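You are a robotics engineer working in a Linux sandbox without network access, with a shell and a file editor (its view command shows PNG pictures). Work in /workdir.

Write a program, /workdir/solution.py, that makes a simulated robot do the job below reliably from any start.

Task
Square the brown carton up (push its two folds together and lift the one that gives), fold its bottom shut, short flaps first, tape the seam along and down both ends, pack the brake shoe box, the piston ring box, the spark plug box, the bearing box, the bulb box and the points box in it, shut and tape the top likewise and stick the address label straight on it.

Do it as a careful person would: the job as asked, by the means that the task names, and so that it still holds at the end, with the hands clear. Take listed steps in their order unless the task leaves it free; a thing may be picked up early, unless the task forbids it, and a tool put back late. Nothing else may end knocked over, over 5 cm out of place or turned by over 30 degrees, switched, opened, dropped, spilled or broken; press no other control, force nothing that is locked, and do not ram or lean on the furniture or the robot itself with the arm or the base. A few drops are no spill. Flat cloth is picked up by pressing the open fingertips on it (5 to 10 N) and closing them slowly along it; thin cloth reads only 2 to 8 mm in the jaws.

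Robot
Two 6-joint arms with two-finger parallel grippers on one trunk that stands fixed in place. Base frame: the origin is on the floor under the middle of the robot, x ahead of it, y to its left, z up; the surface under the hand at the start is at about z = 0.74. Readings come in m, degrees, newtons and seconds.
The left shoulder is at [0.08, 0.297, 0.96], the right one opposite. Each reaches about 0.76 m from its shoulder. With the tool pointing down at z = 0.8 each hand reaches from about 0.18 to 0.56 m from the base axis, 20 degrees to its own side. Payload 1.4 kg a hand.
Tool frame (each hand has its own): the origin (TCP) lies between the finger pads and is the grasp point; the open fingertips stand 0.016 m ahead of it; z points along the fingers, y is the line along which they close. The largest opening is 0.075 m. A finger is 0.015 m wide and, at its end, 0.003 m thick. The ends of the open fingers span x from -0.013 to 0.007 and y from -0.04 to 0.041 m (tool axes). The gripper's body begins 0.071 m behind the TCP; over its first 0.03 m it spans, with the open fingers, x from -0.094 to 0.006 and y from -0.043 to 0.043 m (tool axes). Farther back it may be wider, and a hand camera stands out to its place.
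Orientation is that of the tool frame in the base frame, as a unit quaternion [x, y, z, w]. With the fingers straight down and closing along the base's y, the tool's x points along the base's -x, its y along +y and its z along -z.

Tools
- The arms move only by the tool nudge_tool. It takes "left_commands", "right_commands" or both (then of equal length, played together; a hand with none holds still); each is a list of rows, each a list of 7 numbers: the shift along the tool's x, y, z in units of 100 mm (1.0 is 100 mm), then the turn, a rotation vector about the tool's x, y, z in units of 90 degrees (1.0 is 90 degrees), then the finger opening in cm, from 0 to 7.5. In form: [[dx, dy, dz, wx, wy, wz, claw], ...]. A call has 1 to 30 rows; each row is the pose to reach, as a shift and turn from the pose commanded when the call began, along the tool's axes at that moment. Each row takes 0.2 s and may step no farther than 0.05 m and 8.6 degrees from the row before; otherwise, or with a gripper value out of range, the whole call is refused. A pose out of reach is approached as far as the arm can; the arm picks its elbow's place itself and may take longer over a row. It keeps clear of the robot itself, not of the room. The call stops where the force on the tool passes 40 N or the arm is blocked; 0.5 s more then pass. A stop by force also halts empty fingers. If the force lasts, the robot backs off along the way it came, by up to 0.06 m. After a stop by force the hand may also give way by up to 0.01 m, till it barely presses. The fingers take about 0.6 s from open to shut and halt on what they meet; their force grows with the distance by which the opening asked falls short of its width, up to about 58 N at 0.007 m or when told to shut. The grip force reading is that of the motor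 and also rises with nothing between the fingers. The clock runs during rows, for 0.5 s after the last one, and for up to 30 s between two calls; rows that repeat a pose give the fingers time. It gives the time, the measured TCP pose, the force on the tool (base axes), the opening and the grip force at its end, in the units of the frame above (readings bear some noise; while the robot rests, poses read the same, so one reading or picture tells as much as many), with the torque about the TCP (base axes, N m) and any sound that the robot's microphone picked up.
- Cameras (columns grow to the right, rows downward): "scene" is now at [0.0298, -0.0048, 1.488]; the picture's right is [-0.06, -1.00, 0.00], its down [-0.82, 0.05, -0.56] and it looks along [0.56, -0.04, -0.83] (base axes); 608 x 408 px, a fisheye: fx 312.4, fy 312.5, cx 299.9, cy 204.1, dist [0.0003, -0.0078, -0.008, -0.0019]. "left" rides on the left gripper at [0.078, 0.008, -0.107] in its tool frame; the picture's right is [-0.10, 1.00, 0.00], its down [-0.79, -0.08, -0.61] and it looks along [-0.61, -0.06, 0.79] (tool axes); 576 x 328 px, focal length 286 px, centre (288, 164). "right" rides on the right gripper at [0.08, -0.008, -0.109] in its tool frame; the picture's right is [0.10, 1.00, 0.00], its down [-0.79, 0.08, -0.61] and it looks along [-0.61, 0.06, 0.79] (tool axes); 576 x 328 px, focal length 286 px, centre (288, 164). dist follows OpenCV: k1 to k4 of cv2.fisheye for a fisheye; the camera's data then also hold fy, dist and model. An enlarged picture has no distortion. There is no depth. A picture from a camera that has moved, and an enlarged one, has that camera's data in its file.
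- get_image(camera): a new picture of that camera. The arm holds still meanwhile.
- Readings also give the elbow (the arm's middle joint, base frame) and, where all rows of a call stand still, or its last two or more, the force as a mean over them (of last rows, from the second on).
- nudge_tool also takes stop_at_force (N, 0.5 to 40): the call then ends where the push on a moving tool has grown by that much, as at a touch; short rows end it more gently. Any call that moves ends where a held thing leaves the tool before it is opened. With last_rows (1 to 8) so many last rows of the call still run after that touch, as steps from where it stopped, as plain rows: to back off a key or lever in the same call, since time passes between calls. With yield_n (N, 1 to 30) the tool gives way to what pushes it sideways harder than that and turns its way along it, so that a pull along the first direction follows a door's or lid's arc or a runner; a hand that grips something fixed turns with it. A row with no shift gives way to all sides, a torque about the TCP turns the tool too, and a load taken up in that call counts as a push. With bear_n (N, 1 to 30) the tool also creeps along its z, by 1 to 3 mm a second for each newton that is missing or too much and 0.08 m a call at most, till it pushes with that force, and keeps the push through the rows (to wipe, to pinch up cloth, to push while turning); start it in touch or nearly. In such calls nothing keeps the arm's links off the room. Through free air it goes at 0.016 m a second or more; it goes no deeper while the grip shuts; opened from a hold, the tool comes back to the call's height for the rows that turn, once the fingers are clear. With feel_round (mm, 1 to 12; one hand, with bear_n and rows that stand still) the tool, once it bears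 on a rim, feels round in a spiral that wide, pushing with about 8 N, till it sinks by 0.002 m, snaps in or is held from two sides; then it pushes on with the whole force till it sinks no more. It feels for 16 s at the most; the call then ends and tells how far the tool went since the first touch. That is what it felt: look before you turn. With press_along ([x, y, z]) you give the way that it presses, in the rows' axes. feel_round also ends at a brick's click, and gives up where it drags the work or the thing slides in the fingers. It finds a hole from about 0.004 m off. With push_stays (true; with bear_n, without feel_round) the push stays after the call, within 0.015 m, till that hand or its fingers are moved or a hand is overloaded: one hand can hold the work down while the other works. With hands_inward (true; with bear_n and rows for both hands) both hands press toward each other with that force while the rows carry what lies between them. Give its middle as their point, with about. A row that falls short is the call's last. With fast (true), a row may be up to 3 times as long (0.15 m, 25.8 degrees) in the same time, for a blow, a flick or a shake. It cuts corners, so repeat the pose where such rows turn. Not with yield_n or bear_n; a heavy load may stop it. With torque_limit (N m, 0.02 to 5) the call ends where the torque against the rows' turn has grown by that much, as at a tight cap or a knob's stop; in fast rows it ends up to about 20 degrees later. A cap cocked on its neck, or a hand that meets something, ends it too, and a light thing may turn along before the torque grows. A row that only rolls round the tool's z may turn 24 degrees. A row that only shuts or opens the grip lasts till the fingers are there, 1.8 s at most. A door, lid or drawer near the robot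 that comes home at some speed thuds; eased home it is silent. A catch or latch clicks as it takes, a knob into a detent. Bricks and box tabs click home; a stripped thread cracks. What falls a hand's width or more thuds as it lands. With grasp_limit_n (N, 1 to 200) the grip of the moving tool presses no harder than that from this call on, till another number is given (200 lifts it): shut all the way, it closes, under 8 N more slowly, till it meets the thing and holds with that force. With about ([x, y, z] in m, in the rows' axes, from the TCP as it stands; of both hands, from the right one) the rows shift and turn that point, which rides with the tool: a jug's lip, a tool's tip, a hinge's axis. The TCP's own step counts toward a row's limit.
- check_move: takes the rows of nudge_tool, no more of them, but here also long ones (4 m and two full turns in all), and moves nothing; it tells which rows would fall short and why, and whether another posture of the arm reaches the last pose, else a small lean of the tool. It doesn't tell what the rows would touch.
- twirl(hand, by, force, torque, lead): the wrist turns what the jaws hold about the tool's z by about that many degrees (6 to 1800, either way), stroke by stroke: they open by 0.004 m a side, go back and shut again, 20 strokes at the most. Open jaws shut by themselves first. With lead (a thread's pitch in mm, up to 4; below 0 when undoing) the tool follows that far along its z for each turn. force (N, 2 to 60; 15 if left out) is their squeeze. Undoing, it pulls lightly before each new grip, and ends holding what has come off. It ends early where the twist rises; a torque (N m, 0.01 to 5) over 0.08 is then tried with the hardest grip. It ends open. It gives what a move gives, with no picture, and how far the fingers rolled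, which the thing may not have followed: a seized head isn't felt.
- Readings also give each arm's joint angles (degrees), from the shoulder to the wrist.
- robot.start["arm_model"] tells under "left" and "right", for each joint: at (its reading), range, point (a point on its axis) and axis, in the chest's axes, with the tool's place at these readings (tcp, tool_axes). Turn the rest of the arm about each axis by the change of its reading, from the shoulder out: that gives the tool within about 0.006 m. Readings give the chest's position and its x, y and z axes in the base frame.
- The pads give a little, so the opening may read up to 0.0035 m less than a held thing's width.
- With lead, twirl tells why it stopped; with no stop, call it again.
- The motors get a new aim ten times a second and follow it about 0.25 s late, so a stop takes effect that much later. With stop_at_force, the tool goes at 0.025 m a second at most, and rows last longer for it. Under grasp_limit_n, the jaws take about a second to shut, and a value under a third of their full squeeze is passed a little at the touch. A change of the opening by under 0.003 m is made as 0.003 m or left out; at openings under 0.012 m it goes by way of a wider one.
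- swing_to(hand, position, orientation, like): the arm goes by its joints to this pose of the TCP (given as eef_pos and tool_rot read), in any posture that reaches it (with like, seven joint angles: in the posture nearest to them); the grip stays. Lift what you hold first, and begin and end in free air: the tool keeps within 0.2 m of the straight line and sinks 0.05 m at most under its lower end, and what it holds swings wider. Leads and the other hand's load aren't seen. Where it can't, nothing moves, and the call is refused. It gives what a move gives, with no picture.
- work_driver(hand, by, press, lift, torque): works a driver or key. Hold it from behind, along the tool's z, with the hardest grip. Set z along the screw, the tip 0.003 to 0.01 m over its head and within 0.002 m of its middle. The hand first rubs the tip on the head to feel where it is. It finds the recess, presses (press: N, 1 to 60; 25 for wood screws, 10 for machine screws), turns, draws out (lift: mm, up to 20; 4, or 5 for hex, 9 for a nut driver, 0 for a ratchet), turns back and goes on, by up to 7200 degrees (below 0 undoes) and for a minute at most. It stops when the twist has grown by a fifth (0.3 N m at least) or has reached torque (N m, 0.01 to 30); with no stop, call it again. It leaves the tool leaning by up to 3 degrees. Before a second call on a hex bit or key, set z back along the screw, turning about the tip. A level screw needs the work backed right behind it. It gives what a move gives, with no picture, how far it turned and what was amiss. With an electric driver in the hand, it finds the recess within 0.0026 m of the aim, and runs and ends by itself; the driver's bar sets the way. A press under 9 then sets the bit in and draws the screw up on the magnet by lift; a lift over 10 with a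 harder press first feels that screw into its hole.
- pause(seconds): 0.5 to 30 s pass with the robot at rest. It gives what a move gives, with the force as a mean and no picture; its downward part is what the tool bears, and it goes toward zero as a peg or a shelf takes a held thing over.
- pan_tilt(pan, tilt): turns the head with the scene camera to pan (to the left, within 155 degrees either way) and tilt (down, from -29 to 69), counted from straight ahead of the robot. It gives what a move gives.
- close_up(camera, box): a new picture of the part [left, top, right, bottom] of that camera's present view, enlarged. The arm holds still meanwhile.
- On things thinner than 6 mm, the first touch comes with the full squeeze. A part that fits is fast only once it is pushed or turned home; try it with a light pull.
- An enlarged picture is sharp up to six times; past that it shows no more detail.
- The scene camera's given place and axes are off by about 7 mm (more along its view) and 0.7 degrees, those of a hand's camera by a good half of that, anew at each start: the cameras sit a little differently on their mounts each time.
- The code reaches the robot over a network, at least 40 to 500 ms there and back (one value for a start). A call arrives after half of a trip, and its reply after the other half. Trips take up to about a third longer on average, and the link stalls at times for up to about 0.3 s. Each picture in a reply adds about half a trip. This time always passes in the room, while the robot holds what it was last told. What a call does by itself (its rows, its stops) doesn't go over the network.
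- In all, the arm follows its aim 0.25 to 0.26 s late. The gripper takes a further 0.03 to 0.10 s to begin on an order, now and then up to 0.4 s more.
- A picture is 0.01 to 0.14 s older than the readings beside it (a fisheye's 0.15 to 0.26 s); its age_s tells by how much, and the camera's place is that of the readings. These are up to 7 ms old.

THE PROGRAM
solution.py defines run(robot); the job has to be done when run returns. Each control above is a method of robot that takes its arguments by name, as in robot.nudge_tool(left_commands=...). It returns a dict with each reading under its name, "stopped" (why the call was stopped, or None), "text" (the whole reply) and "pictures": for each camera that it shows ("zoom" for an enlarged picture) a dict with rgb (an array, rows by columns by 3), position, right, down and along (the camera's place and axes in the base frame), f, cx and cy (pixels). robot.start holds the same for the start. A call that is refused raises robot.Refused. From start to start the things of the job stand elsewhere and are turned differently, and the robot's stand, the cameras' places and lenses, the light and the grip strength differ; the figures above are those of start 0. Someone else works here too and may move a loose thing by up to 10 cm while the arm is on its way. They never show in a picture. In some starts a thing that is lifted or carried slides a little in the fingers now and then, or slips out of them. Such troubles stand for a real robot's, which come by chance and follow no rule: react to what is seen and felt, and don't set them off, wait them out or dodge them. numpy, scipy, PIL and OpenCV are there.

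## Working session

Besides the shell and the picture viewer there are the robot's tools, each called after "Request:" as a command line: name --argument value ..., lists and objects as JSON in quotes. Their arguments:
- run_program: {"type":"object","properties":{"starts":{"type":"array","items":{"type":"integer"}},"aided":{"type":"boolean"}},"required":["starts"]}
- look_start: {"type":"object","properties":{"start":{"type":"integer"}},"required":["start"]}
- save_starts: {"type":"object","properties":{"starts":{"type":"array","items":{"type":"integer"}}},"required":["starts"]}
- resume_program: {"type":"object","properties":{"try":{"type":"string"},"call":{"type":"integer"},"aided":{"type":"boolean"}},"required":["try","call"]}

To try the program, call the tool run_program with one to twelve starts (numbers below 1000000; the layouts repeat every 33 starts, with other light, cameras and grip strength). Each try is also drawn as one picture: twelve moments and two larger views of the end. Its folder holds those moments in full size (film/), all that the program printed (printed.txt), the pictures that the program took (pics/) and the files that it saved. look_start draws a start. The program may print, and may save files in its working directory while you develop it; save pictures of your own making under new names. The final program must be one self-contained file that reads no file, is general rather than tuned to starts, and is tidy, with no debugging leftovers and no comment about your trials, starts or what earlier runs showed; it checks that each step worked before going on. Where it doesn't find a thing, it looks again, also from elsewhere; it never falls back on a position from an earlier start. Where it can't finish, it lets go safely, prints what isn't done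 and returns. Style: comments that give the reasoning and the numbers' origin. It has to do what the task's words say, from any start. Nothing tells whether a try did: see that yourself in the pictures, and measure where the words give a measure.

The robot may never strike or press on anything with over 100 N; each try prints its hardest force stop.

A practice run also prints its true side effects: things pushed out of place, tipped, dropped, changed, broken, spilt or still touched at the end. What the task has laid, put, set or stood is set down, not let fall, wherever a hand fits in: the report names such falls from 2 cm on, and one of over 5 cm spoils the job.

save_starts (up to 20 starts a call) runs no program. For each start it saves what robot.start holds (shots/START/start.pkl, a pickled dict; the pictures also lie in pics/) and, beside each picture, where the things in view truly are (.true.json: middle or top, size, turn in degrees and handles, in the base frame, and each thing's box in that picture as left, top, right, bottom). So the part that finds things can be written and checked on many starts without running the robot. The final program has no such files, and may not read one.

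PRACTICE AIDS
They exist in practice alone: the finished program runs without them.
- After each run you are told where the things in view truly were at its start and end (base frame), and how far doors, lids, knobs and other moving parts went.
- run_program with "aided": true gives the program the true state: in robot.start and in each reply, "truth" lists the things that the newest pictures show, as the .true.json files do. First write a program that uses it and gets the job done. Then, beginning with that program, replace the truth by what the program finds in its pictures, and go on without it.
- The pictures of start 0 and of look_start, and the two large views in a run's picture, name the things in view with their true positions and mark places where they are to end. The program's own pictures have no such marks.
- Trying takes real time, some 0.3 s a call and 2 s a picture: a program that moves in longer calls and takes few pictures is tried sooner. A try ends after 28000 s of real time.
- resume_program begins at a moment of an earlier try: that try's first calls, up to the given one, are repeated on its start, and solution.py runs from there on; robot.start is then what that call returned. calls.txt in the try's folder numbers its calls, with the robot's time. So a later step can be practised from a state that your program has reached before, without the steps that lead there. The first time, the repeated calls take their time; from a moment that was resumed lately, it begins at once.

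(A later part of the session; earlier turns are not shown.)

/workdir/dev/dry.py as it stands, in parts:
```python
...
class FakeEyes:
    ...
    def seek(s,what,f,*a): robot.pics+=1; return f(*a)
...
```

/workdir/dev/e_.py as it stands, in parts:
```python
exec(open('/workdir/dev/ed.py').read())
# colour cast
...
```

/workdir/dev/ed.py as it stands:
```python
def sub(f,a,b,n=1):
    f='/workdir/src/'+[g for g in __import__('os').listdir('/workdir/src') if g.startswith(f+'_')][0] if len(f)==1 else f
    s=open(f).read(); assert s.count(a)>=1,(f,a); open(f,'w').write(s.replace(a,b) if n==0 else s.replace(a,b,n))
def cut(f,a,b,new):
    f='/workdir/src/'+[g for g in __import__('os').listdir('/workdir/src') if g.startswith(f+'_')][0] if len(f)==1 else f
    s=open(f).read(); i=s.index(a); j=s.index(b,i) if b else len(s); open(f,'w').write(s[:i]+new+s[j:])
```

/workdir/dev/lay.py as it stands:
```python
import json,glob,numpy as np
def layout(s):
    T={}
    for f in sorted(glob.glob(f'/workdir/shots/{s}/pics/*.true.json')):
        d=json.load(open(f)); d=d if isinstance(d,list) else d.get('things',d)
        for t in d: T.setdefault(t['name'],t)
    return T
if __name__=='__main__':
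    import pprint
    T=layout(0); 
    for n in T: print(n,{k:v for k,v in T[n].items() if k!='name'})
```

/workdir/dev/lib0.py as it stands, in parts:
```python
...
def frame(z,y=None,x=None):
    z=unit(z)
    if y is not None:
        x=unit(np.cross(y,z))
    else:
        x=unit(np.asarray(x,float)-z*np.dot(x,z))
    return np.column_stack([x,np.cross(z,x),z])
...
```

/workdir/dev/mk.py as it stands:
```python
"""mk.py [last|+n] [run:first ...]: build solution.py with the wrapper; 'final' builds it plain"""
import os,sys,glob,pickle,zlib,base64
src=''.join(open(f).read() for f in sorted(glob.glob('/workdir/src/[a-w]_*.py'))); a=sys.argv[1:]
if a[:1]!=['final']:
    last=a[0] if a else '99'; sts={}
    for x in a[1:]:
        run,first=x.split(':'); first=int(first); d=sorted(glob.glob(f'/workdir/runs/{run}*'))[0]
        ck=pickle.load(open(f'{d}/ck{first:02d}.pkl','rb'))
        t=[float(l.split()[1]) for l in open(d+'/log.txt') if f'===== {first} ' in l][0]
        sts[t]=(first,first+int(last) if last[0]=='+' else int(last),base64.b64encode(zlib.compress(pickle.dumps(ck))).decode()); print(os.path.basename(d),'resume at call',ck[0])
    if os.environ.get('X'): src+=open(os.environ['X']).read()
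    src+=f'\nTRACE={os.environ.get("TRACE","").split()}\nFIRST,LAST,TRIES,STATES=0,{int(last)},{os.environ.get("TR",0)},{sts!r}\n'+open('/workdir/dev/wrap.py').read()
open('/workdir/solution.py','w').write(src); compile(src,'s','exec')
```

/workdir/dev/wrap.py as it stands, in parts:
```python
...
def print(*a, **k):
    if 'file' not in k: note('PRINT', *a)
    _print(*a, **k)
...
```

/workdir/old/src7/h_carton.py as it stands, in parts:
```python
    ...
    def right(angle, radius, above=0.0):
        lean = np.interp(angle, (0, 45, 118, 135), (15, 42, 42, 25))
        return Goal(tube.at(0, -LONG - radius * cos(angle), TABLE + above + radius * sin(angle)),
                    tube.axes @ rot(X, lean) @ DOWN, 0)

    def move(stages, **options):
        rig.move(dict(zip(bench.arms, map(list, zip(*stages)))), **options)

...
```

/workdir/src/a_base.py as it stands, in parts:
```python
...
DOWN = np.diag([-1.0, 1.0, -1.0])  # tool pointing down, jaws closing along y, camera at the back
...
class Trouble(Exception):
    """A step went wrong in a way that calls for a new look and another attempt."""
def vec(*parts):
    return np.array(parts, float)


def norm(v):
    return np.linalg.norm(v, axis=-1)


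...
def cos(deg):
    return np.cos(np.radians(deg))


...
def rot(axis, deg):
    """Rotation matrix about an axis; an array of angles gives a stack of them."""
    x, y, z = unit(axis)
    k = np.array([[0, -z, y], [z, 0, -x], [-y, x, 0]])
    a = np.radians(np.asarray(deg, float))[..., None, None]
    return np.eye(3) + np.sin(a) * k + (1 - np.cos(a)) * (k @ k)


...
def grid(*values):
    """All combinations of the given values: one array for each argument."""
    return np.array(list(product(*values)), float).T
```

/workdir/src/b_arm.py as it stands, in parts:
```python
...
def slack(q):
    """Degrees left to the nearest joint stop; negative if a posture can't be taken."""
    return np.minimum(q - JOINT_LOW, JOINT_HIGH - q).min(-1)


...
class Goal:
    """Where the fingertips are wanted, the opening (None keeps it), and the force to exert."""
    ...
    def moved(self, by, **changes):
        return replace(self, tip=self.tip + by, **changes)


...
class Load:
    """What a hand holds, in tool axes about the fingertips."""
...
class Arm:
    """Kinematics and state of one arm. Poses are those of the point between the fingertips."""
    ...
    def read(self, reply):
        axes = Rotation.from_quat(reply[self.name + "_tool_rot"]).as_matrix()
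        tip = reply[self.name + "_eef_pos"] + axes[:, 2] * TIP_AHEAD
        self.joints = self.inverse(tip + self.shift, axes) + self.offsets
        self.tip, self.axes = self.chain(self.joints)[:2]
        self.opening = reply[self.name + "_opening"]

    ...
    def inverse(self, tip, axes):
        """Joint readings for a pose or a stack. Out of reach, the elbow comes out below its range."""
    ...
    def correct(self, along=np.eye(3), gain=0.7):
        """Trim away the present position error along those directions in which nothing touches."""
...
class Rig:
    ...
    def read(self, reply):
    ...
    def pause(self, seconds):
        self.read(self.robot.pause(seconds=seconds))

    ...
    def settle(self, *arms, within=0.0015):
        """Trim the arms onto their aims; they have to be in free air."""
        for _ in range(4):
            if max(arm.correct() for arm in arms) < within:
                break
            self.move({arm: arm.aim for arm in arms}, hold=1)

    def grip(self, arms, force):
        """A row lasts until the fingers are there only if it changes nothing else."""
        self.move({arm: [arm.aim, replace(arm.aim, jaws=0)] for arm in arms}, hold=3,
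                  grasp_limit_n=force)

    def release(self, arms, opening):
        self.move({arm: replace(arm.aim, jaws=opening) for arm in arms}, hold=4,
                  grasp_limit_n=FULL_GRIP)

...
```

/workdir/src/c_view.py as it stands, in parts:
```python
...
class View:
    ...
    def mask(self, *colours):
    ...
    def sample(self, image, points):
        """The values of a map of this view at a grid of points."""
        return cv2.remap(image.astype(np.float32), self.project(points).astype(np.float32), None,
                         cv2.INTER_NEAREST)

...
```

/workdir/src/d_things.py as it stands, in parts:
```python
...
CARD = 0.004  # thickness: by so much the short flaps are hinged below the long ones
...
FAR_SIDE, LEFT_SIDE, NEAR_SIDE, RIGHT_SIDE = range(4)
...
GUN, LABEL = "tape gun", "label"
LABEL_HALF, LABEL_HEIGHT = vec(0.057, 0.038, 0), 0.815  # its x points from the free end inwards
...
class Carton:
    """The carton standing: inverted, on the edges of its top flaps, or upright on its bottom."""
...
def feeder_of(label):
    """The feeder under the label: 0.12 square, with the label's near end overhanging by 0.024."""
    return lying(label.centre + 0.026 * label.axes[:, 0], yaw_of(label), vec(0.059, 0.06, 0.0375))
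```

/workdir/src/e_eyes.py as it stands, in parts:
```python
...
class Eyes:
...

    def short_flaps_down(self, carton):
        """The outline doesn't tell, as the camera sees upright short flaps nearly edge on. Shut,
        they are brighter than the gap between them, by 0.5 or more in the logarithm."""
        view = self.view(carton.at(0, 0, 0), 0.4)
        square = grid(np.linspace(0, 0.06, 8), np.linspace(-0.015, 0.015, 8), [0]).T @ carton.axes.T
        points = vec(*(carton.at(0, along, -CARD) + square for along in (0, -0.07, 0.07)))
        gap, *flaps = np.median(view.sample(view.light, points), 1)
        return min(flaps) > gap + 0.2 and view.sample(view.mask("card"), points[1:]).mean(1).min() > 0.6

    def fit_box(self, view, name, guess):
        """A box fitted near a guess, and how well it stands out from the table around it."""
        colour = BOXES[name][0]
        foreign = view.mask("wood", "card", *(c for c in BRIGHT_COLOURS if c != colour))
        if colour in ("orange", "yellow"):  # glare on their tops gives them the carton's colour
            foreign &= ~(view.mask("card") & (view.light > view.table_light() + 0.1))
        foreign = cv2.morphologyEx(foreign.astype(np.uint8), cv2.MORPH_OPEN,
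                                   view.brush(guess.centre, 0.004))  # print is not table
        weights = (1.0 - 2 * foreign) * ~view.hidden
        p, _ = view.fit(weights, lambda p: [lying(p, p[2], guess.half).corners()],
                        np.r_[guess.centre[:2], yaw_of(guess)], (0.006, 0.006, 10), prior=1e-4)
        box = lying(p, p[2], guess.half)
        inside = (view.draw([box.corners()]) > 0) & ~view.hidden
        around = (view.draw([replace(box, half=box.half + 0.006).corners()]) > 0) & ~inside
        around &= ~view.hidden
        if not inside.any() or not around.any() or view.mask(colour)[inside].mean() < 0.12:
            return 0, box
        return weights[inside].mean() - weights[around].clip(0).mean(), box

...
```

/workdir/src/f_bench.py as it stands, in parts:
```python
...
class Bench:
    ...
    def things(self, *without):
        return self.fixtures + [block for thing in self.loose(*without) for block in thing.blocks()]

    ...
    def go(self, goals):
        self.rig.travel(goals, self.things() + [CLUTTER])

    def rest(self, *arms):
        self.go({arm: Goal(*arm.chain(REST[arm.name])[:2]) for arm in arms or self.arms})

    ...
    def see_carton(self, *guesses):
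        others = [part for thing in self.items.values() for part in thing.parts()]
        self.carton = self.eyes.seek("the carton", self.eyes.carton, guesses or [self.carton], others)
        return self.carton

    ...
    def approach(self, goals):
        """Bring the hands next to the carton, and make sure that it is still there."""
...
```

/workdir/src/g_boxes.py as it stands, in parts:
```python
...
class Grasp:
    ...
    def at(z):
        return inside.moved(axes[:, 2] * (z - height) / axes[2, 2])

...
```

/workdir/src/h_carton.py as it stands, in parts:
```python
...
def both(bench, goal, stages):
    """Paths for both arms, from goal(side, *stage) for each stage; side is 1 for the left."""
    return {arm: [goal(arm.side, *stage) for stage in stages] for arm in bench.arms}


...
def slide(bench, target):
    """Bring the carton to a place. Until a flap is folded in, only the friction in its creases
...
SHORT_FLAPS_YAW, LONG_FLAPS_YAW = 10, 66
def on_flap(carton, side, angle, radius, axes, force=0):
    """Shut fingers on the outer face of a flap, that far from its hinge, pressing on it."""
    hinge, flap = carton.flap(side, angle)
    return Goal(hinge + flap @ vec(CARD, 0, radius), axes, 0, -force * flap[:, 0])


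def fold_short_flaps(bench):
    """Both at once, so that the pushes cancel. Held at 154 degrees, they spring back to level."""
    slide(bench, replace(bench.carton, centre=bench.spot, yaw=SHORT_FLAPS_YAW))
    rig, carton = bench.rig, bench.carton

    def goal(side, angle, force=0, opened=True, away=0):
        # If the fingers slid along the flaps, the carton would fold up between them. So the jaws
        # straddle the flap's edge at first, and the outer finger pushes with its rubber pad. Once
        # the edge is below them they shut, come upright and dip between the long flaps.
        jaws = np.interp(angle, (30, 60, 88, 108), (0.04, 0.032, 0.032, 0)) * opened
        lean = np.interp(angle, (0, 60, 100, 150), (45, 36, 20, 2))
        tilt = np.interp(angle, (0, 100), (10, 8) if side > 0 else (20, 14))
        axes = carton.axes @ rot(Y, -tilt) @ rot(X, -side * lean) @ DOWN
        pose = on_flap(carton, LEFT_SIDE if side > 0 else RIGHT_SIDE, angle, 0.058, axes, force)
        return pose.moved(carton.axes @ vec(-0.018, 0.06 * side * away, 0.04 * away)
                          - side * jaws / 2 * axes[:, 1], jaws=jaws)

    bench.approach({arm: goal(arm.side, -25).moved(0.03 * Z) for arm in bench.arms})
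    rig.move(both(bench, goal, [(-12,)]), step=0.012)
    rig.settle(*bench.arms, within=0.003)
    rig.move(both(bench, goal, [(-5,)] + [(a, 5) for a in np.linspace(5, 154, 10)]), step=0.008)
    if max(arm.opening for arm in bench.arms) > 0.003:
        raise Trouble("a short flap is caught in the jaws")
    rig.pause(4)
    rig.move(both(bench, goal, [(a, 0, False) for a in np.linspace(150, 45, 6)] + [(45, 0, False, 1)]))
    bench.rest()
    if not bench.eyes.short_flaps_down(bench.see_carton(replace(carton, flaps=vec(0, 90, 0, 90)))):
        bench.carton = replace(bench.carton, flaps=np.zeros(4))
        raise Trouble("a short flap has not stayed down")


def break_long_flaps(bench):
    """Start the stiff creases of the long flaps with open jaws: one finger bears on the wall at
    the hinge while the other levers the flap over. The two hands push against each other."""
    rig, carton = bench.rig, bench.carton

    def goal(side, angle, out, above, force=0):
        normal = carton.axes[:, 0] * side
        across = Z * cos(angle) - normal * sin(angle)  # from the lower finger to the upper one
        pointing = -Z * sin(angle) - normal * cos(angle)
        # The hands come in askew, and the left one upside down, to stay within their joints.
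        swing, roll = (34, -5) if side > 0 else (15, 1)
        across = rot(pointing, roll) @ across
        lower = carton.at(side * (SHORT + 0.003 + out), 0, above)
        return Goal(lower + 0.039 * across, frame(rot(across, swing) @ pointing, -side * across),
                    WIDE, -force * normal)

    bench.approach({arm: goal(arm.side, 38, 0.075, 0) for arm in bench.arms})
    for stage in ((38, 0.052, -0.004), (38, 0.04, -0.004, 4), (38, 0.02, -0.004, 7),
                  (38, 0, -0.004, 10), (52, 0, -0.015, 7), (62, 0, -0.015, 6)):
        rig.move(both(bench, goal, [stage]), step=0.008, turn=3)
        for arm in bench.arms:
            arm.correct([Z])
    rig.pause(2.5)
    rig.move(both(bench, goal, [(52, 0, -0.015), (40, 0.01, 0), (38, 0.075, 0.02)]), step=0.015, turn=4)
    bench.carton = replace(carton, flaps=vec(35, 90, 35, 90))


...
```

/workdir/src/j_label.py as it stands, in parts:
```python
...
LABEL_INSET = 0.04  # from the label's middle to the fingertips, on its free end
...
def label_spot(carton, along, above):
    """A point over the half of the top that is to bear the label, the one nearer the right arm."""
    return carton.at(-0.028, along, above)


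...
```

```bash
cd /workdir/dev; cat > s_.py <<'EOF'
exec(open('/workdir/dev/ed.py').read())
cut('h','def fold_short_flaps(bench):','def break_long_flaps(bench):','''def fold_short_flaps(bench):
    """Both at once, so that the pushes cancel. Held at 154 degrees, they spring back to level."""
    slide(bench, replace(bench.carton, centre=bench.spot, yaw=SHORT_FLAPS_YAW))
    rig, carton = bench.rig, bench.carton

    def goal(side, angle, force=0, opened=True, away=0.0):
        flap, radius = LEFT_SIDE if side > 0 else RIGHT_SIDE, 0.058
        if carton.flaps[flap] > 70:  # this one is down already, so the hand backs up its wall
            angle, radius, opened, force = 0, -0.02, False, force * max(0, cos(angle))
        # If the fingers slid along the flaps, the carton would fold up between them. So the jaws
        # straddle the flap's edge at first, and the outer finger pushes with its rubber pad. Once
        # the edge is below them they shut, come upright and dip between the long flaps.
        jaws = np.interp(angle, (30, 60, 88, 108), (0.04, 0.032, 0.032, 0)) * opened
        lean = np.interp(angle, (0, 60, 100, 150), (45, 36, 20, 2))
        tilt = np.interp(angle, (0, 100), (10, 8) if side > 0 else (20, 14))
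        axes = carton.axes @ rot(Y, -tilt) @ rot(X, -side * lean) @ DOWN
        return on_flap(carton, flap, angle, radius, axes, force).moved(
            carton.axes @ vec(-0.018, side * away, 0.7 * away) - side * jaws / 2 * axes[:, 1], jaws=jaws)

    def outside(side, gap, above):
        return goal(side, 0).moved(carton.axes @ vec(0, side * gap, above))

    bench.approach({arm: outside(arm.side, 0.024, 0.026) for arm in bench.arms})
    rig.move(both(bench, outside, [(0.012, 0)]), step=0.012)
    rig.settle(*bench.arms, within=0.003)
    rig.move(both(bench, outside, [(0.005, 0)]))
    for angle in np.linspace(5, 154, 10):  # a call for each, so that the jaws don't get ahead
        rig.move(both(bench, goal, [(angle, 5)]), step=0.008)
        if any(norm(arm.tip - arm.aim.tip) > 0.028 or arm.opening > arm.aim.jaws + 0.004
               for arm in bench.arms):  # the hands lag by up to 0.015 while the flaps give
            rig.release(bench.arms, 0.04)
            rig.move({arm: Goal(arm.tip + 0.07 * Z, arm.axes) for arm in bench.arms}, step=0.01)
            break
    else:
        rig.pause(4)
        rig.move(both(bench, goal, [(angle, 0, False) for angle in np.linspace(150, 45, 6)]
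                      + [(45, 0, False, 0.06)]))
    bench.rest()
    seen = bench.see_carton(replace(carton, flaps=vec(0, 90, 0, 90)), carton)
    down = bench.eyes.short_flaps_down(seen)
    bench.carton = replace(seen, flaps=vec(seen.flaps[0], 90 * down[0], seen.flaps[2], 90 * down[1]))
    if not down.all():
        raise Trouble("a short flap has not stayed down")


''')
cut('e','    def short_flaps_down(self, carton):','    def fit_box(self','''    def short_flaps_down(self, carton):
        """For the left flap and the right. The outline doesn't tell, as the camera sees them nearly
        edge on. Shut, they are brighter than the gap between them, by 0.5 or more in the logarithm."""
        view = self.view(carton.at(0, 0, 0), 0.4)
        square = grid(np.linspace(0, 0.06, 8), np.linspace(-0.015, 0.015, 8), [0]).T @ carton.axes.T
        points = vec(*(carton.at(0, along, -CARD) + square for along in (0, 0.07, -0.07)))
        light = np.median(view.sample(view.light, points), 1)
        return (light[1:] > light[0] + 0.2) & (view.sample(view.mask("card"), points[1:]).mean(1) > 0.6)

''')
EOF
python s_.py; cat ed.py; grep -n "def break_long_flaps" -B6 ../src/h_carton.py | head -12; grep -n "def fit_box" -B4 ../src/e_eyes.py; cat ../src/j_label.py; grep -n "===== 13" ../runs/106_start47/log.txt
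```

```text
def sub(f,a,b,n=1):
    f='/workdir/src/'+[g for g in __import__('os').listdir('/workdir/src') if g.startswith(f+'_')][0] if len(f)==1 else f
    s=open(f).read(); assert s.count(a)>=1,(f,a); open(f,'w').write(s.replace(a,b) if n==0 else s.replace(a,b,n))
def cut(f,a,b,new):
    f='/workdir/src/'+[g for g in __import__('os').listdir('/workdir/src') if g.startswith(f+'_')][0] if len(f)==1 else f
    s=open(f).read(); i=s.index(a); j=s.index(b,i) if b else len(s); open(f,'w').write(s[:i]+new+s[j:])
417-    down = bench.eyes.short_flaps_down(seen)
418-    bench.carton = replace(seen, flaps=vec(seen.flaps[0], 90 * down[0], seen.flaps[2], 90 * down[1]))
419-    if not down.all():
420-        raise Trouble("a short flap has not stayed down")
421-
422-
423:def break_long_flaps(bench):
164-        points = vec(*(carton.at(0, along, -CARD) + square for along in (0, 0.07, -0.07)))
165-        light = np.median(view.sample(view.light, points), 1)
166-        return (light[1:] > light[0] + 0.2) & (view.sample(view.mask("card"), points[1:]).mean(1) > 0.6)
167-
168:    def fit_box(self, view, name, guess):
# ------------------------------------------------------------------------------------------ label

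LABEL_INSET = 0.04  # from the label's middle to the fingertips, on its free end
LABEL_YAW = 105  # of the carton, so that the right hand can hold the label along the seam


def label_spot(carton, along, above):
    """A point over the half of the top that is to bear the label, the one nearer the right arm."""
    return carton.at(-0.028, along, above)


def take_label(bench):
    """Pinch the end that overhangs the feeder and draw the label off."""
    rig, arm, eyes = bench.rig, bench.right, bench.eyes
    slide(bench, replace(bench.carton, centre=bench.spot, yaw=LABEL_YAW))
    label = bench.label = eyes.seek("the label", eyes.label, bench.label.centre, LABEL_HEIGHT)
    inwards = label.axes[:, 0]
    tip = label.centre - LABEL_INSET * inwards
    # The jaws are above and below it, the fingers dipping by 30 degrees and swung aside for reach.
    swings = np.arange(-45, 11, 5.0)
    axes = label.axes @ rot(Y, 30) @ rot(Z, swings) @ frame(X, Z)
    ease = np.min([bench.ease(arm, tip + by, axes, bench.things(bench.feeder), 0.03) for by in
                   (0, -0.05 * inwards, 0.12 * Z - 0.1 * inwards)], 0)
    grasp = Goal(tip, axes[np.argmax(np.minimum(ease, 2) - 0.02 * abs(swings))], 0.022)
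    bench.go({arm: grasp.moved(0.06 * Z - 0.05 * inwards, jaws=0.03)})
    rig.move({arm: grasp.moved(-0.045 * inwards, jaws=0.03)}, step=0.015)
    rig.settle(arm)
    for back in (0, 0.006, 0.012):
        for _ in range(2):
            rig.move({arm: grasp.moved(-back * inwards)}, step=0.008, hold=1)
            arm.correct()
        rig.grip([arm], 20)
        if arm.opening < 0.003:  # or else the jaws have the feeder's lip as well
            break
        rig.release([arm], grasp.jaws)
    else:
        rig.move({arm: grasp.moved(-0.05 * inwards)}, step=0.008)
        raise Trouble("the label can't be taken without its feeder")
    arm.load = Load(LABEL, Block(0.03 * Z, grasp.axes.T @ label.axes, vec(0.055, 0.04, 0.03)))
    rig.move({arm: arm.aim.moved(0.12 * Z - 0.1 * inwards)}, step=0.008)
    bench.rest(arm)
    if (seen := eyes.label(label.centre, LABEL_HEIGHT)) and not shifted(label, seen, 0.04, 20):
        arm.load = None
        raise Trouble("the label has stayed on its feeder")


def on_label(carton, along, above, force=0):
    return Goal(label_spot(carton, along, above), tilted(-45, 45, -60), 0, -force * Z)


def lay_label(bench):
    """Lay the label on the top, its long side along the seam; the left hand pins it there."""
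    rig, left, right, carton = bench.rig, bench.left, bench.right, bench.see_carton()
    axes = rot(Z, carton.yaw - 90) @ right.load.thing.axes.T

    def lay(along, above):
        return Goal(label_spot(carton, along, above), axes)

    bench.approach({right: lay(0.025, 0.095)})
    # The free end droops and touches first; the hand comes down along the arc of the paper.
    rig.move({right: [lay(0.025, 0.07), lay(0.035, 0.05), lay(0.045, 0.025), lay(0.05, 0.01)]},
             step=0.008, hold=1)
    right.load = None
    try:
        bench.go({left: on_label(carton, -0.035, 0.05)})
        rig.move({left: [on_label(carton, -0.035, 0.003, force) for force in (0, 5)]},
                 step=0.01, hold=2)
    finally:
        bench.let_go(right, 0.01)
    rig.move({right: lay(0.085, 0.014)}, step=0.005)
    rig.move({right: lay(0.15, 0.05)}, step=0.012)
    bench.rest(right)
    rig.move({left: [on_label(carton, -0.035, above) for above in (0.003, 0.06)]}, step=0.01)
    bench.rest()


def stick_label(bench):
    """Take the label, lay it and press it on, going on from wherever an earlier go has left off."""
    rig, left, eyes = bench.rig, bench.left, bench.eyes
    if not bench.right.load and not eyes.label(bench.see_carton().centre, bench.carton.top + CARD):
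        take_label(bench)
    if bench.right.load:
        lay_label(bench)
    carton = bench.see_carton()
    label = eyes.seek("the label", eyes.label, carton.centre, carton.top + CARD)
    middle = (label.centre - carton.centre) @ carton.axes[:, 1]
    bench.approach({left: on_label(carton, middle, 0.05)})
    for along in middle + vec(0, 0.04, -0.04):  # spot by spot; wiping would drag the label along
        stages = ((0.02, 0), (0.003, 0), (0.003, 6))
        rig.move({left: [on_label(carton, along, *stage) for stage in stages]}, step=0.01, hold=2)
        rig.move({left: [on_label(carton, along, *stage) for stage in stages[1::-1]]}, step=0.01)
    rig.move({left: left.aim.moved(0.04 * Z)})
    bench.rest()
    label = eyes.seek("the label", eyes.label, carton.centre, carton.top + CARD)
    if abs(wrap(yaw_of(label) - carton.yaw, 90)) > 8:
        print("The label is not straight.")


768:810 1649.2 ===== 13 sticking on the label real 1511
```

```bash
cd /workdir; T=1 W=210 dev/l 106_start47 810 900 | cut -c1-210; ls runs/106_start47 | tail -25 | tr '\n' ' '; sed -n 255,300p src/e_eyes.py
```

```text
810 1649.2 carton Carton [0.416 0.03 60.5 3.375 80. 76.25 82.5 75.] T[0.487 0.165 0.792] y61 t90 btf=90 ftf=90 ltf=91 rtf=90
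810 1649.2 ===== 13 sticking on the label real 1511
811 1649.2 carton Carton [0.417 0.031 60. 3.75 90. 90. 90. 90.] T[0.487 0.165 0.792] y61 t90 btf=90 ftf=90 ltf=91 rtf=90
812 1649.2 label None
812 1649.2 > take_label
813 1649.2 carton Carton [0.417 0.031 60. 2.25 90. 90. 90. 90.] T[0.487 0.165 0.792] y61 t90 btf=90 ftf=90 ltf=91 rtf=90
813 1649.2 > slide_stroke
815 1659.8 l [0.424 0.149 0.806] e[-3 1 -2] r1 r [0.407 -0.087 0.808] e[0 -1 0] r1 | T[0.487 0.165 0.792] y61 t90 btf=90 ftf=90 ltf=91 rtf=90
816 1661.0 l [0.424 0.149 0.806] e[-3 1 -2] r1 r [0.406 -0.086 0.808] e[-1 0 0] r0 | T[0.487 0.165 0.792] y61 t90 btf=90 ftf=90 ltf=91 rtf=90
817 1662.1 l [0.427 0.149 0.808] e[1 1 0] r1 r [0.406 -0.086 0.808] e[-1 0 0] r0 | T[0.487 0.165 0.792] y61 t90 btf=90 ftf=90 ltf=91 rtf=90
818 1662.1 carton Carton [0.417 0.031 60. 2.812 90. 90. 90. 90.] T[0.487 0.165 0.792] y61 t90 btf=90 ftf=90 ltf=91 rtf=90
819 1667.5 l [0.374 0.115 0.803] e[0 -2 -5] r1 F2 r [0.452 -0.055 0.808] e[0 2 0] r1 F2 | T[0.415 0.183 0.792] y86 t90 btf=90 ftf=90 ltf=91 rtf=90
820 1669.6 l [0.379 0.144 0.81] e[1 -3 2] r1 r [0.445 -0.086 0.805] e[-3 1 -3] r0 | T[0.414 0.183 0.792] y87 t90 btf=90 ftf=90 ltf=91 rtf=90
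822 1675.0 carton Carton [0.409 0.03 85.75 3. 90. 90. 90. 90.] T[0.414 0.183 0.792] y87 t90 btf=90 ftf=90 ltf=91 rtf=90
822 1675.0 > slide_stroke
824 1682.8 l [0.369 0.141 0.808] e[2 1 0] r1 r [0.452 -0.08 0.808] e[1 0 0] r1 | T[0.414 0.183 0.792] y87 t90 btf=90 ftf=90 ltf=91 rtf=90
825 1684.0 l [0.366 0.14 0.806] e[-1 0 -2] r1 r [0.452 -0.08 0.808] e[1 0 0] r1 | T[0.414 0.183 0.792] y87 t90 btf=90 ftf=90 ltf=91 rtf=90
826 1685.1 l [0.366 0.14 0.806] e[-1 0 -2] r1 r [0.451 -0.08 0.807] e[0 0 -1] r1 | T[0.414 0.183 0.792] y87 t90 btf=90 ftf=90 ltf=91 rtf=90
827 1686.2 l [0.366 0.14 0.806] e[-1 0 -2] r1 r [0.45 -0.08 0.807] e[-1 0 -1] r1 | T[0.414 0.183 0.792] y87 t90 btf=90 ftf=90 ltf=91 rtf=90
829 1686.2 carton Carton [0.409 0.032 88.25 1.5 90. 90. 90. 90.] T[0.414 0.183 0.792] y87 t90 btf=90 ftf=90 ltf=91 rtf=90
830 1692.8 l [0.337 0.095 0.809] e[-4 -1 1] r1 F2 r [0.478 -0.036 0.813] e[-1 -1 5] r1 F2 | T[0.363 0.175 0.792] y106 t90 btf=90 ftf=90 ltf=91 rtf=90
831 1695.2 l [0.333 0.123 0.807] e[1 -2 -1] r1 r [0.483 -0.062 0.806] e[-4 2 -2] r0 | T[0.363 0.175 0.792] y106 t90 btf=90 ftf=90 ltf=91 rtf=90
833 1700.5 carton Carton [0.408 0.031 106. 1.875 90. 90. 90. 90.] T[0.363 0.175 0.792] y106 t90 btf=90 ftf=90 ltf=91 rtf=90
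834 1700.5 label [0.455 -0.404 0.815] y4 err [-1. -5. 0.] -1
836 1711.0 r [0.368 -0.408 0.816] e[-1 1 1] r3 o30.0 | T[0.363 0.175 0.792] y106 t90 btf=90 ftf=90 ltf=91 rtf=90
837 1713.2 r [0.415 -0.406 0.817] e[0 0 2] r1 o21.9 | T[0.363 0.175 0.792] y106 t90 btf=90 ftf=90 ltf=91 rtf=90
838 1714.3 r [0.415 -0.406 0.816] e[1 0 1] r1 o21.9 | T[0.363 0.175 0.792] y106 t90 btf=90 ftf=90 ltf=91 rtf=90
839 1717.5 r [0.422 -0.409 0.83] e[7 -3 15] r4 | T[0.363 0.175 0.792] y106 t90 btf=90 ftf=90 ltf=91 rtf=90
840 1722.3 r [0.315 -0.412 0.927] e[0 0 -8] r1 | T[0.363 0.175 0.792] y106 t90 btf=90 ftf=90 ltf=91 rtf=90
842 1727.1 label None
842 1727.1 > lay_label
843 1727.1 carton Carton [0.408 0.031 106. 2.062 90. 90. 90. 90.] T[0.363 0.175 0.792] y106 t90 btf=90 ftf=90 ltf=91 rtf=90
845 1734.5 r [0.393 -0.002 0.939] e[1 1 1] r6 | T[0.363 0.175 0.792] y106 t90 btf=90 ftf=90 ltf=91 rtf=90
846 1734.5 carton Carton [0.408 0.031 106. 2.062 90. 90. 90. 90.] T[0.363 0.175 0.792] y106 t90 btf=90 ftf=90 ltf=91 rtf=90
847 1739.9 r [0.369 -0.008 0.856] e[2 2 3] r7 | T[0.363 0.175 0.792] y106 t90 btf=90 ftf=90 ltf=91 rtf=90
849 1747.0 l [0.451 0.014 0.852] e[2 1 6] r1 F5 | T[0.363 0.176 0.792] y106 t90 btf=90 ftf=90 ltf=91 rtf=90
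850 1748.8 r [0.37 -0.007 0.858] e[2 3 5] r7 o10.2 | T[0.363 0.176 0.792] y106 t90 btf=90 ftf=90 ltf=91 rtf=90
851 1751.3 r [0.338 -0.016 0.857] e[3 4 0] r10 o10.2 | T[0.363 0.176 0.792] y106 t90 btf=90 ftf=90 ltf=91 rtf=90
852 1753.8 r [0.274 -0.034 0.888] e[2 3 -5] r19 o10.2 | T[0.363 0.176 0.792] y106 t90 btf=90 ftf=90 ltf=91 rtf=90
854 1761.1 l [0.446 0.015 0.892] e[-3 2 -11] r1 | T[0.363 0.176 0.792] y106 t90 btf=90 ftf=90 ltf=91 rtf=90
856 1765.7 carton Carton [0.409 0.031 105. 1.875 90. 90. 90. 90.] T[0.363 0.176 0.792] y106 t90 btf=90 ftf=90 ltf=91 rtf=90
857 1765.7 label [0.401 0.011 0.847] y24 err [-0. 1. 2.] 0
859 1773.5 l [0.403 -0.001 0.895] e[-1 -1 2] r0 | T[0.363 0.176 0.792] y106 t90 btf=90 ftf=90 ltf=91 rtf=90
860 1774.6 l [0.403 -0.001 0.893] e[-1 -1 0] r0 | T[0.363 0.176 0.792] y106 t90 btf=90 ftf=90 ltf=91 rtf=90
862 1774.6 carton None T[0.363 0.176 0.792] y106 t90 btf=90 ftf=90 ltf=91 rtf=90
865 1779.3 carton Carton [0.409 0.026 106. 1.875 90. 90. 90. 90.] T[0.363 0.176 0.792] y106 t90 btf=90 ftf=90 ltf=91 rtf=90
868 1786.0 l [0.406 -0.002 0.851] e[3 -2 5] r2 F6 | T[0.363 0.175 0.792] y106 t90 btf=90 ftf=90 ltf=91 rtf=90
869 1787.6 l [0.405 -0.002 0.854] e[1 -2 -9] r0 | T[0.363 0.175 0.792] y106 t90 btf=90 ftf=90 ltf=91 rtf=90
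870 1790.4 l [0.368 -0.013 0.851] e[3 -2 5] r2 F6 | T[0.363 0.175 0.792] y106 t90 btf=90 ftf=90 ltf=91 rtf=90
871 1791.9 l [0.367 -0.011 0.854] e[2 -1 -9] r1 | T[0.363 0.175 0.792] y106 t90 btf=90 ftf=90 ltf=91 rtf=90
872 1795.5 l [0.44 0.008 0.851] e[-2 -2 5] r1 F6 | T[0.364 0.174 0.792] y106 t90 btf=90 ftf=90 ltf=91 rtf=90
873 1797.1 l [0.44 0.007 0.854] e[-2 -3 -9] r1 | T[0.364 0.174 0.792] y106 t90 btf=90 ftf=90 ltf=91 rtf=90
874 1798.3 l [0.437 0.011 0.889] e[-5 0 -14] r1 | T[0.364 0.174 0.792] y106 t90 btf=90 ftf=90 ltf=91 rtf=90
876 1802.9 label [0.401 0.01 0.847] y24 err [-1. 1. 2.] -1
876 1802.9 PRINT The label is not straight.
876 1802.9 ===== 14 putting the tape gun back real 1681
877 1802.9 gun [0.336 -0.26 0.769] y-72 err [-1. -3. 0.] 0
877 1802.9 > move_gun
877 1802.9 > take_gun False
879 1807.9 gun None
881 1812.5 gun [0.336 -0.26 0.769] y-72 err [-1. -3. 0.] 0
883 1818.2 r [0.306 -0.215 0.791] e[1 2 3] r1 o60.0 | T[0.364 0.174 0.792] y106 t90 btf=90 ftf=90 ltf=91 rtf=90
884 1819.3 r [0.305 -0.216 0.788] e[0 1 0] r1 o60.0 | T[0.364 0.174 0.792] y106 t90 btf=90 ftf=90 ltf=91 rtf=90
885 1821.2 r [0.305 -0.216 0.748] e[0 1 0] r1 o60.0 | T[0.364 0.174 0.792] y106 t90 btf=90 ftf=90 ltf=91 rtf=90
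886 1823.6 r [0.305 -0.216 0.747] e[0 0 -1] r1 o21.9 | T[0.364 0.174 0.792] y106 t90 btf=90 ftf=90 ltf=91 rtf=90
887 1825.8 r [0.329 -0.414 0.837] e[-4 -3 -7] r1 o21.9 | T[0.364 0.174 0.792] y106 t90 btf=90 ftf=90 ltf=91 rtf=90
889 1832.3 r [0.645 -0.256 0.806] e[5 2 12] r1 o21.9 | T[0.364 0.174 0.792] y106 t90 btf=90 ftf=90 ltf=91 rtf=90
890 1833.5 r [0.642 -0.257 0.799] e[3 1 5] r1 o21.9 | T[0.364 0.174 0.792] y106 t90 btf=90 ftf=90 ltf=91 rtf=90
891 1834.7 r [0.642 -0.257 0.796] e[2 0 2] r2 o21.9 | T[0.364 0.174 0.792] y106 t90 btf=90 ftf=90 ltf=91 rtf=90
892 1835.8 r [0.64 -0.257 0.794] e[0 0 0] r2 o21.9 | T[0.364 0.174 0.792] y106 t90 btf=90 ftf=90 ltf=91 rtf=90
893 1837.6 r [0.644 -0.257 0.78] e[4 0 9] r3 o21.9 | T[0.364 0.174 0.792] y106 t90 btf=90 ftf=90 ltf=91 rtf=90
894 1838.7 r [0.643 -0.258 0.777] e[3 0 10] r2 o21.9 | T[0.364 0.174 0.792] y106 t90 btf=90 ftf=90 ltf=91 rtf=90
895 1841.5 r [0.644 -0.257 0.779] e[4 1 12] r3 o50.7 | T[0.364 0.174 0.792] y106 t90 btf=90 ftf=90 ltf=91 rtf=90
896 1843.1 r [0.43 -0.249 0.806] e[-14 -1 -20] r1 o50.7 | T[0.364 0.174 0.792] y106 t90 btf=90 ftf=90 ltf=91 rtf=90
898 1846.9 gun [0.494 -0.228 0.769] y6 err [3. -3. 0.] -0
898 1846.9 PRINT Done.
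898 1846.9 TRUE address label [0.402, 0.009, 0.845] -65.0 0
898 1846.9 TRUE bearing box [0.415, 0.002, 0.794] -162.0 3
898 1846.9 TRUE brake shoe box [0.439, 0.022, 0.764] 108.0 6
898 1846.9 TRUE brown carton [0.385, 0.1, 0.792] 16.0 90
898 1846.9 TRUE brown carton back bottom flap [0.422, -0.009, 0.742] 90.0
898 1846.9 TRUE brown carton back top flap [0.422, -0.009, 0.843] 90.2
898 1846.9 TRUE brown carton back wall [0.433, -0.046, 0.792] 92.6
898 1846.9 TRUE brown carton front bottom flap [0.394, 0.064, 0.742] 90.0
898 1846.9 TRUE brown carton front top flap [0.395, 0.064, 0.843] 90.2
898 1846.9 TRUE brown carton inside 16.0
898 1846.9 TRUE brown carton left bottom flap [0.337, 0.009, 0.745] 89.7
898 1846.9 TRUE brown carton left top flap [0.337, 0.009, 0.839] 90.9
898 1846.9 TRUE brown carton left wall [0.301, -0.003, 0.792] 87.4
898 1846.9 TRUE brown carton right bottom flap [0.479, 0.047, 0.745] 89.7
898 1846.9 TRUE brown carton right top flap [0.48, 0.046, 0.839] 89.9
898 1846.9 TRUE brown carton right wall [0.516, 0.058, 0.792] 87.4
898 1846.9 TRUE bulb box [0.39, -0.004, 0.765] 106.0 7
898 1846.9 TRUE carton leaflet [0.769, 0.035, 0.873] -92.0 0
898 1846.9 TRUE clutch hub [0.398, 0.835, 0.754] -78.0 0
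898 1846.9 TRUE label feeder [0.481, -0.397, 0.777] -85.0 0
898 1846.9 TRUE piston ring box [0.414, 0.004, 0.814] 106.0 3
898 1846.9 TRUE plate rest [0.468, 0.69, 0.746] -90.0 0
898 1846.9 TRUE points box [0.343, -0.026, 0.759] 112.0 0
898 1846.9 TRUE red tape gun [0.491, -0.225, 0.769] 7.0 0
898 1846.9 TRUE spark plug box [0.49, 0.03, 0.76] 98.0 0
898 1846.9 TRUE spring plate [0.548, 0.835, 0.746] -90.0 0
898 1846.9 TRUE steel plate [0.543, 0.69, 0.753] -60.0 0
898 1846.9 END real 1714
o734_carton.jpg o810_carton.jpg o811_carton.jpg o812_label.jpg o813_carton.jpg o818_carton.jpg o822_carton.jpg o829_carton.jpg o833_carton.jpg o834_label.jpg o842_label.jpg o843_carton.jpg o846_carton.jpg o856_carton.jpg o857_label.jpg o862_carton.jpg o865_carton.jpg o876_label.jpg o877_gun.jpg o879_gun.jpg o881_gun.jpg o898_gun.jpg pics printed.txt solution.py         view, p = self.view(arm.contact(), 0.24), np.zeros(2)
        for radius in (0.07, 0.045):
            near = view.cover(np.r_[arm.tip + arm.axes @ posed(p).at(Gun.ROLLER), 0][None], radius)
            p, score = view.fit((2.0 * view.mask("orange") - 1) * near, band, p, (0.005, 2), 2e-3)
        return posed(p) if score > 0.6 * view.draw(band(p))[near].sum() else None

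    def clutter(self, known):
        """Blocks round whatever else lies on the left part of the table."""
        view = self.view(vec(0.45, 0.45, TABLE), 0.8)
        own = cv2.dilate(view.draw([part for thing in known for part in thing.parts()]),
                         view.brush(vec(0.45, 0.45, TABLE), 0.025))
        xs, ys = np.arange(self.edge + 0.02, self.edge + 0.45, 0.004), np.arange(0.3, 0.75, 0.004)
        points = grid(xs, ys, [TABLE]).T.reshape(len(xs), len(ys), 3)
        other = view.sample(~(view.mask("wood") | view.hidden | (own > 0)), points).astype(np.uint8)
        other = cv2.dilate(cv2.erode(other, np.ones((2, 2))), np.ones((5, 5)))
        count, labels = cv2.connectedComponents(other)
        ends = [(points[labels == k].min(0), points[labels == k].max(0)) for k in range(1, count)
                if (labels == k).sum() > 60]
        return [lying((low + high) / 2, 0, (high - low) / 2 + 0.025 * Z) for low, high in ends]

    def label(self, near, height, size=0.3):
        """The label lying level at a height: a patch of its size, brighter than the carton."""
        view = self.view(vec(near[0], near[1], height), size)
        found = [(0, None)]
        for level in (0.5, 0.7, 0.9):  # log brightness above the table; the paper has 0.9 to 1.2
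            white = view.mask("grey") & (view.light > view.table_light() + level)
            white = cv2.morphologyEx(white.astype(np.uint8), cv2.MORPH_CLOSE,
                                     view.brush(near, 0.008)) > 0  # wider than the print
            for patch in view.patches(white, 0.004, most=0.014):
                points = view.locate(patch, height)

                def posed(p):
                    return Block(vec(p[0], p[1], height), rot(Z, p[2]), LABEL_HALF)

                p, score = view.fit(2.0 * white - 1, lambda p: [posed(p).corners()],
                                    (*points.mean(0)[:2], long_way(points)), (0.003, 0.003, 3))
                found.append((score / max(len(patch), view.draw([posed(p).corners()]).sum()),
                              posed(p)))
        quality, label = max(found, key=lambda f: f[0])
        return label if quality > 0.75 else None
```

```bash
cd /workdir; for r in 106_start34 106_start39 $(ls runs | grep -E "^(09[0-9]|10[0-5])_"); do n=$(grep -n "> take_label" runs/$r/log.txt | head -1 | awk -F: '{print $2}' | awk '{print $1}'); [ -z "$n" ] && continue; echo $r; dev/l $r $n 2000 | grep -A14 " label \[0.[0-9]* -0" | grep -E "label \[| r \[" | sed -n '1p;4,5p;7,8p' | cut -c1-80 | cut -d' ' -f3- | tr '\n' ';'; echo; grep -E "TRUE (address label|brown carton \[)" runs/$r/log.txt | cut -d' ' -f4- | tr '\n' ';'; echo; done
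```

```text
106_start34
label [0.585 -0.539 0.815] y-8 err [-3. -0. 0.] 1;r [0.544 -0.535 0.818] e[-1 -1 3] r1 o22.0 ;r [0.545 -0.533 0.814] e[0 0 -1] r0 o22.0 ;r [0.454 -0.52 0.929] e[7 -1 -6] r0 ;label [0.851 -0.483 0.815] y75 err [317. -183. -289.] -11 tilt 88;
address label [0.414, 0.003, 0.845] -78.0 0;brown carton [0.392, 0.101, 0.792] 14.0 90;
106_start39
label [0.543 -0.48 0.815] y-1 err [-0. -5. 0.] -1;r [0.501 -0.479 0.816] e[-1 1 1] r1 o22.0 ;r [0.502 -0.479 0.815] e[-1 0 0] r1 o22.0 ;r [0.407 -0.481 0.932] e[5 -2 -3] r0 ;r [0.394 -0.004 0.94] e[0 1 2] r0 ;
address label [0.41, 0.0, 0.845] -77.0 0;brown carton [0.387, 0.099, 0.792] 15.0 90;
099_start47
label [0.455 -0.403 0.815] y4 err [-1. -4. 0.] -1;r [0.415 -0.406 0.815] e[1 0 0] r1 o21.9 ;r [0.423 -0.409 0.829] e[8 -3 14] r4 ;label [0.378 -0.527 0.815] y-21 err [-129. -226. -287.] 70 tilt 90;l [0.484 0.413 1.139] e[0 -1 0] r0 r [0.499 -0.302 1.139] e[0 0 0] r;
address label [0.376, -0.473, 1.013] 14.0 93;brown carton [0.387, 0.1, 0.792] 16.0 90;
```

View /workdir/runs/106_start47/o834_label.jpg

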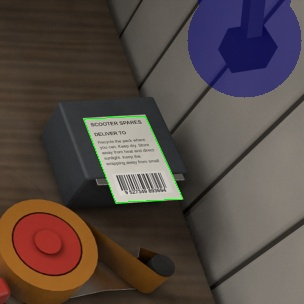

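```bash
cd /workdir/dev; cat base.py | head -30; cat > s_.py <<'EOF'
exec(open('base.py').read())
arm=Arm('right')
for sx in (0.38,0.45):
  for swing in (10,0,-15,-30,-45):
    row_=[]
    for yaw in (66,80,90,105,115,125,135,150):
        c=Carton(vec(sx,0.03,0),yaw,False)
        axes=rot(Z,yaw-90)@rot(Y,30)@rot(Z,swing)@frame(X,Z)
        s=[slack(arm.inverse(label_spot(c,a,h),axes)) for a,h in ((0.025,0.095),(0.05,0.01),(0.085,0.014),(0.15,0.05))]
        row_.append('%4.0f/%3.0f'%(min(s[:3]),s[3]))
    print(sx,swing,*row_)
for x,y in ((0.415,-0.406),(0.5,-0.48),(0.545,-0.535),(0.6,-0.42),(0.45,-0.55)):
    print(x,y,[ (sw,int(min(slack(arm.inverse(vec(x,y,0.815)+b,rot(Y,30)@rot(Z,sw)@frame(X,Z))) for b in (0,-0.05*X,0.12*Z-0.1*X)))) for sw in (10,0,-15,-30,-45)])
EOF
python s_.py
```

```text
import glob,pickle,sys,time,json,os
SRC=[f for f in sorted(glob.glob('/workdir/src/[a-w]_*.py'))]
exec(compile(''.join(open(f).read() for f in SRC),'SRC','exec'))
np.set_printoptions(precision=3,suppress=True,linewidth=200)
def loadpic(f):
    d=json.load(open(f[:-4]+'.json')); d={k:(np.array(v) if isinstance(v,list) else v) for k,v in d.items()}; d['rgb']=cv2.imread(f)[...,::-1].copy(); return d
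def resample(pics,point,size,head):
    """what close_up would give, made from pictures taken from the same place"""
    al=unit(point-head['position']); r=unit(np.cross(head['down'],al)); dn=np.cross(al,r); f=304/np.tan(size/2/norm(point-head['position']))
    u,v=np.meshgrid(np.arange(608)+.5-304,np.arange(608)+.5-304); rays=u[...,None]*r+v[...,None]*dn+f*al; out=np.full((608,608,3),90,np.uint8)
    for p in sorted(pics,key=lambda p:p['f']):
        x,y,z=(rays@p[k] for k in('right','down','along'))
        if p.get('model')=='fisheye':
            q=np.hypot(x,y); t=np.arctan2(q,z); k=p['dist']; t=t*(1+k[0]*t**2+k[1]*t**4+k[2]*t**6+k[3]*t**8); x,y=x*t/q,y*t/q
        else: x,y=x/z,y/z
        mx,my=(p['cx']-.5+p['f']*x).astype('f4'),(p['cy']-.5+p['f']*y).astype('f4'); H,W=p['rgb'].shape[:2]; ok=(mx>0)&(mx<W-1)&(my>0)&(my<H-1)
        out[ok]=cv2.remap(p['rgb'],mx,my,cv2.INTER_LINEAR)[ok]
    return dict(rgb=out,position=head['position'],right=r,down=dn,along=al,f=f,cx=304,cy=304)
class OffEyes(Eyes):
    def __init__(s,pics,head): s.pics,s.head=pics,head; s.mount,s.cast=np.zeros(6),np.zeros(2); s.views=[]
    def view(s,point,size,shrink=2):
        v=View(resample(s.pics,point,size,s.head),s.mount,s.cast,shrink); s.views.append(v); return v
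def overlay(v,parts,size=None):
    im=cv2.resize(v.picture['rgb'],v.shape[::-1],interpolation=cv2.INTER_AREA)[...,::-1].copy()
    im[v.hidden]=im[v.hidden]//2+np.uint8([60,0,0]); cv2.drawContours(im,cv2.findContours(v.draw(parts),0,1)[0],-1,(0,255,0)); return im if size is None else cv2.resize(im,(size,size))
0.38 10  -61/-36  -39/-63  -18/-38    6/ -4    6/ -3   10/ -1   17/  7   33/ 28
0.38 0  -56/-24  -58/-46  -33/-59   -2/-17    8/  1    8/ -2   12/  2   24/ 19
0.38 -15  -34/-25  -60/-27  -63/-42  -22/-47    0/-15   10/  2    9/ -1   15/  7
0.38 -30  -44/-69  -36/-23  -53/-25  -55/-49  -23/-49    3/-10   11/  1   10/  0
0.38 -45  -88/-82  -52/-45  -31/-28  -55/-28  -63/-44  -24/-50    8/ -1   11/ -1
0.45 10  -51/-57  -21/-38   -5/-16   13/  8   19/  7   24/ 12   33/ 22   37/ 32
0.45 0  -60/-40  -36/-57  -15/-32    8/  1   19/  8   21/  9   27/ 16   41/ 35
0.45 -15  -48/-24  -62/-44  -40/-62   -5/-18   11/  6   20/  9   22/ 10   30/ 22
0.45 -30  -71/-80  -49/-26  -62/-40  -29/-50   -2/-15   16/ 12   21/  9   24/ 14
0.45 -45 -107/-104  -85/-49  -41/-25  -61/-44  -31/-53    2/ -9   22/ 13   22/ 10
0.415 -0.406 [(10, 17), (0, 9), (-15, 0), (-30, -9), (-45, -7)]
0.5 -0.48 [(10, 34), (0, 35), (-15, 24), (-30, 17), (-45, 11)]
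0.545 -0.535 [(10, 34), (0, 43), (-15, 39), (-30, 28), (-45, 21)]
0.6 -0.42 [(10, 41), (0, 38), (-15, 34), (-30, 31), (-45, 28)]
0.45 -0.55 [(10, 27), (0, 33), (-15, 30), (-30, 19), (-45, 5)]
```

```bash
cd /workdir/dev; cat > s_.py <<'EOF'
exec(open('/workdir/dev/ed.py').read())
sub('j','''LABEL_YAW = 105  # of the carton, so that the right hand can hold the label along the seam''','''LABEL_BEARING = 28  # over the carton, the right hand can hold its fingers nearly level this way''')
cut('j','def take_label(bench):','    arm.load = Load(LABEL','''def label_grasp(bench):
    """Find the label. The jaws go above and below the end that overhangs the feeder, the fingers
    dipping by 30 degrees and swung aside for reach: gives that grasp and its swing."""
    eyes = bench.eyes
    label = bench.label = eyes.seek("the label", eyes.label, bench.label.centre, LABEL_HEIGHT)
    bench.feeder = feeder_of(label)
    inwards = label.axes[:, 0]
    tip = label.centre - LABEL_INSET * inwards
    swings = np.arange(-45, 11, 5.0)
    axes = label.axes @ rot(Y, 30) @ rot(Z, swings) @ frame(X, Z)
    ease = np.min([bench.ease(bench.right, tip + by, axes, bench.things(bench.feeder), 0.03)
                   for by in (0, -0.05 * inwards, 0.12 * Z - 0.1 * inwards)], 0)
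    best = np.argmax(np.minimum(ease, 2) - 0.02 * abs(swings))
    return Goal(tip, axes[best], 0.022), swings[best]


def take_label(bench):
    """Turn the carton to suit the grasp, pinch the label and draw it off its feeder."""
    rig, arm, eyes = bench.rig, bench.right, bench.eyes
    slide(bench, replace(bench.carton, centre=np.maximum(bench.spot, 0.43 * X),
                         yaw=90 + LABEL_BEARING - label_grasp(bench)[1]))
    grasp, label = label_grasp(bench)[0], bench.label
    inwards = label.axes[:, 0]
    bench.go({arm: grasp.moved(0.06 * Z - 0.05 * inwards, jaws=0.03)})
    rig.move({arm: grasp.moved(-0.045 * inwards, jaws=0.03)}, step=0.015)
    rig.settle(arm)
    for _ in range(3):
        for _ in range(2):
            rig.move({arm: grasp}, step=0.008, hold=1)
            arm.correct()
        rig.grip([arm], 20)
        raised = arm.tip[2] - grasp.tip[2]
        if arm.opening < 0.003 and raised < 0.007:  # or else a finger is on the feeder's lip
            break
        rig.release([arm], grasp.jaws)
        grasp = grasp.moved(raised / 2 * Z - 0.006 * inwards)
    else:
        rig.move({arm: grasp.moved(-0.03 * inwards)}, step=0.008)
        raise Trouble("the label can't be taken without its feeder")
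''')
EOF
python s_.py; grep -n LABEL_YAW ../src/*.py dry.py; time Q=1 python dry.py 3 7 15 19 2>&1 | tail -30 | cut -c1-200; TR=1 python mk.py +1 106_start37:4 106_start47:13
```

```text
== start 3 0.243 -0.633
   making room  {'lpoi': -0.012} l:bea(-2,22) >0.42,0.38 l:bul(-2,35) >0.33,0.38 l:spa(-2,40,l-7,s0) >0.43,0.30 l:poi(26,14) >0.31,0.30 l:pis(38,22) >0.60,0.28
Traceback (most recent call last):
  File "/workdir/dev/dry.py", line 106, in <module>
    try: step(bench)
         ~~~~^^^^^^^
  File "SRC", line 2154, in fold_short_flaps
TypeError: 'bool' object is not subscriptable
106_start37 resume at call 202
106_start47 resume at call 810
real	0m11.524s
user	0m11.289s
sys	0m0.413s
```

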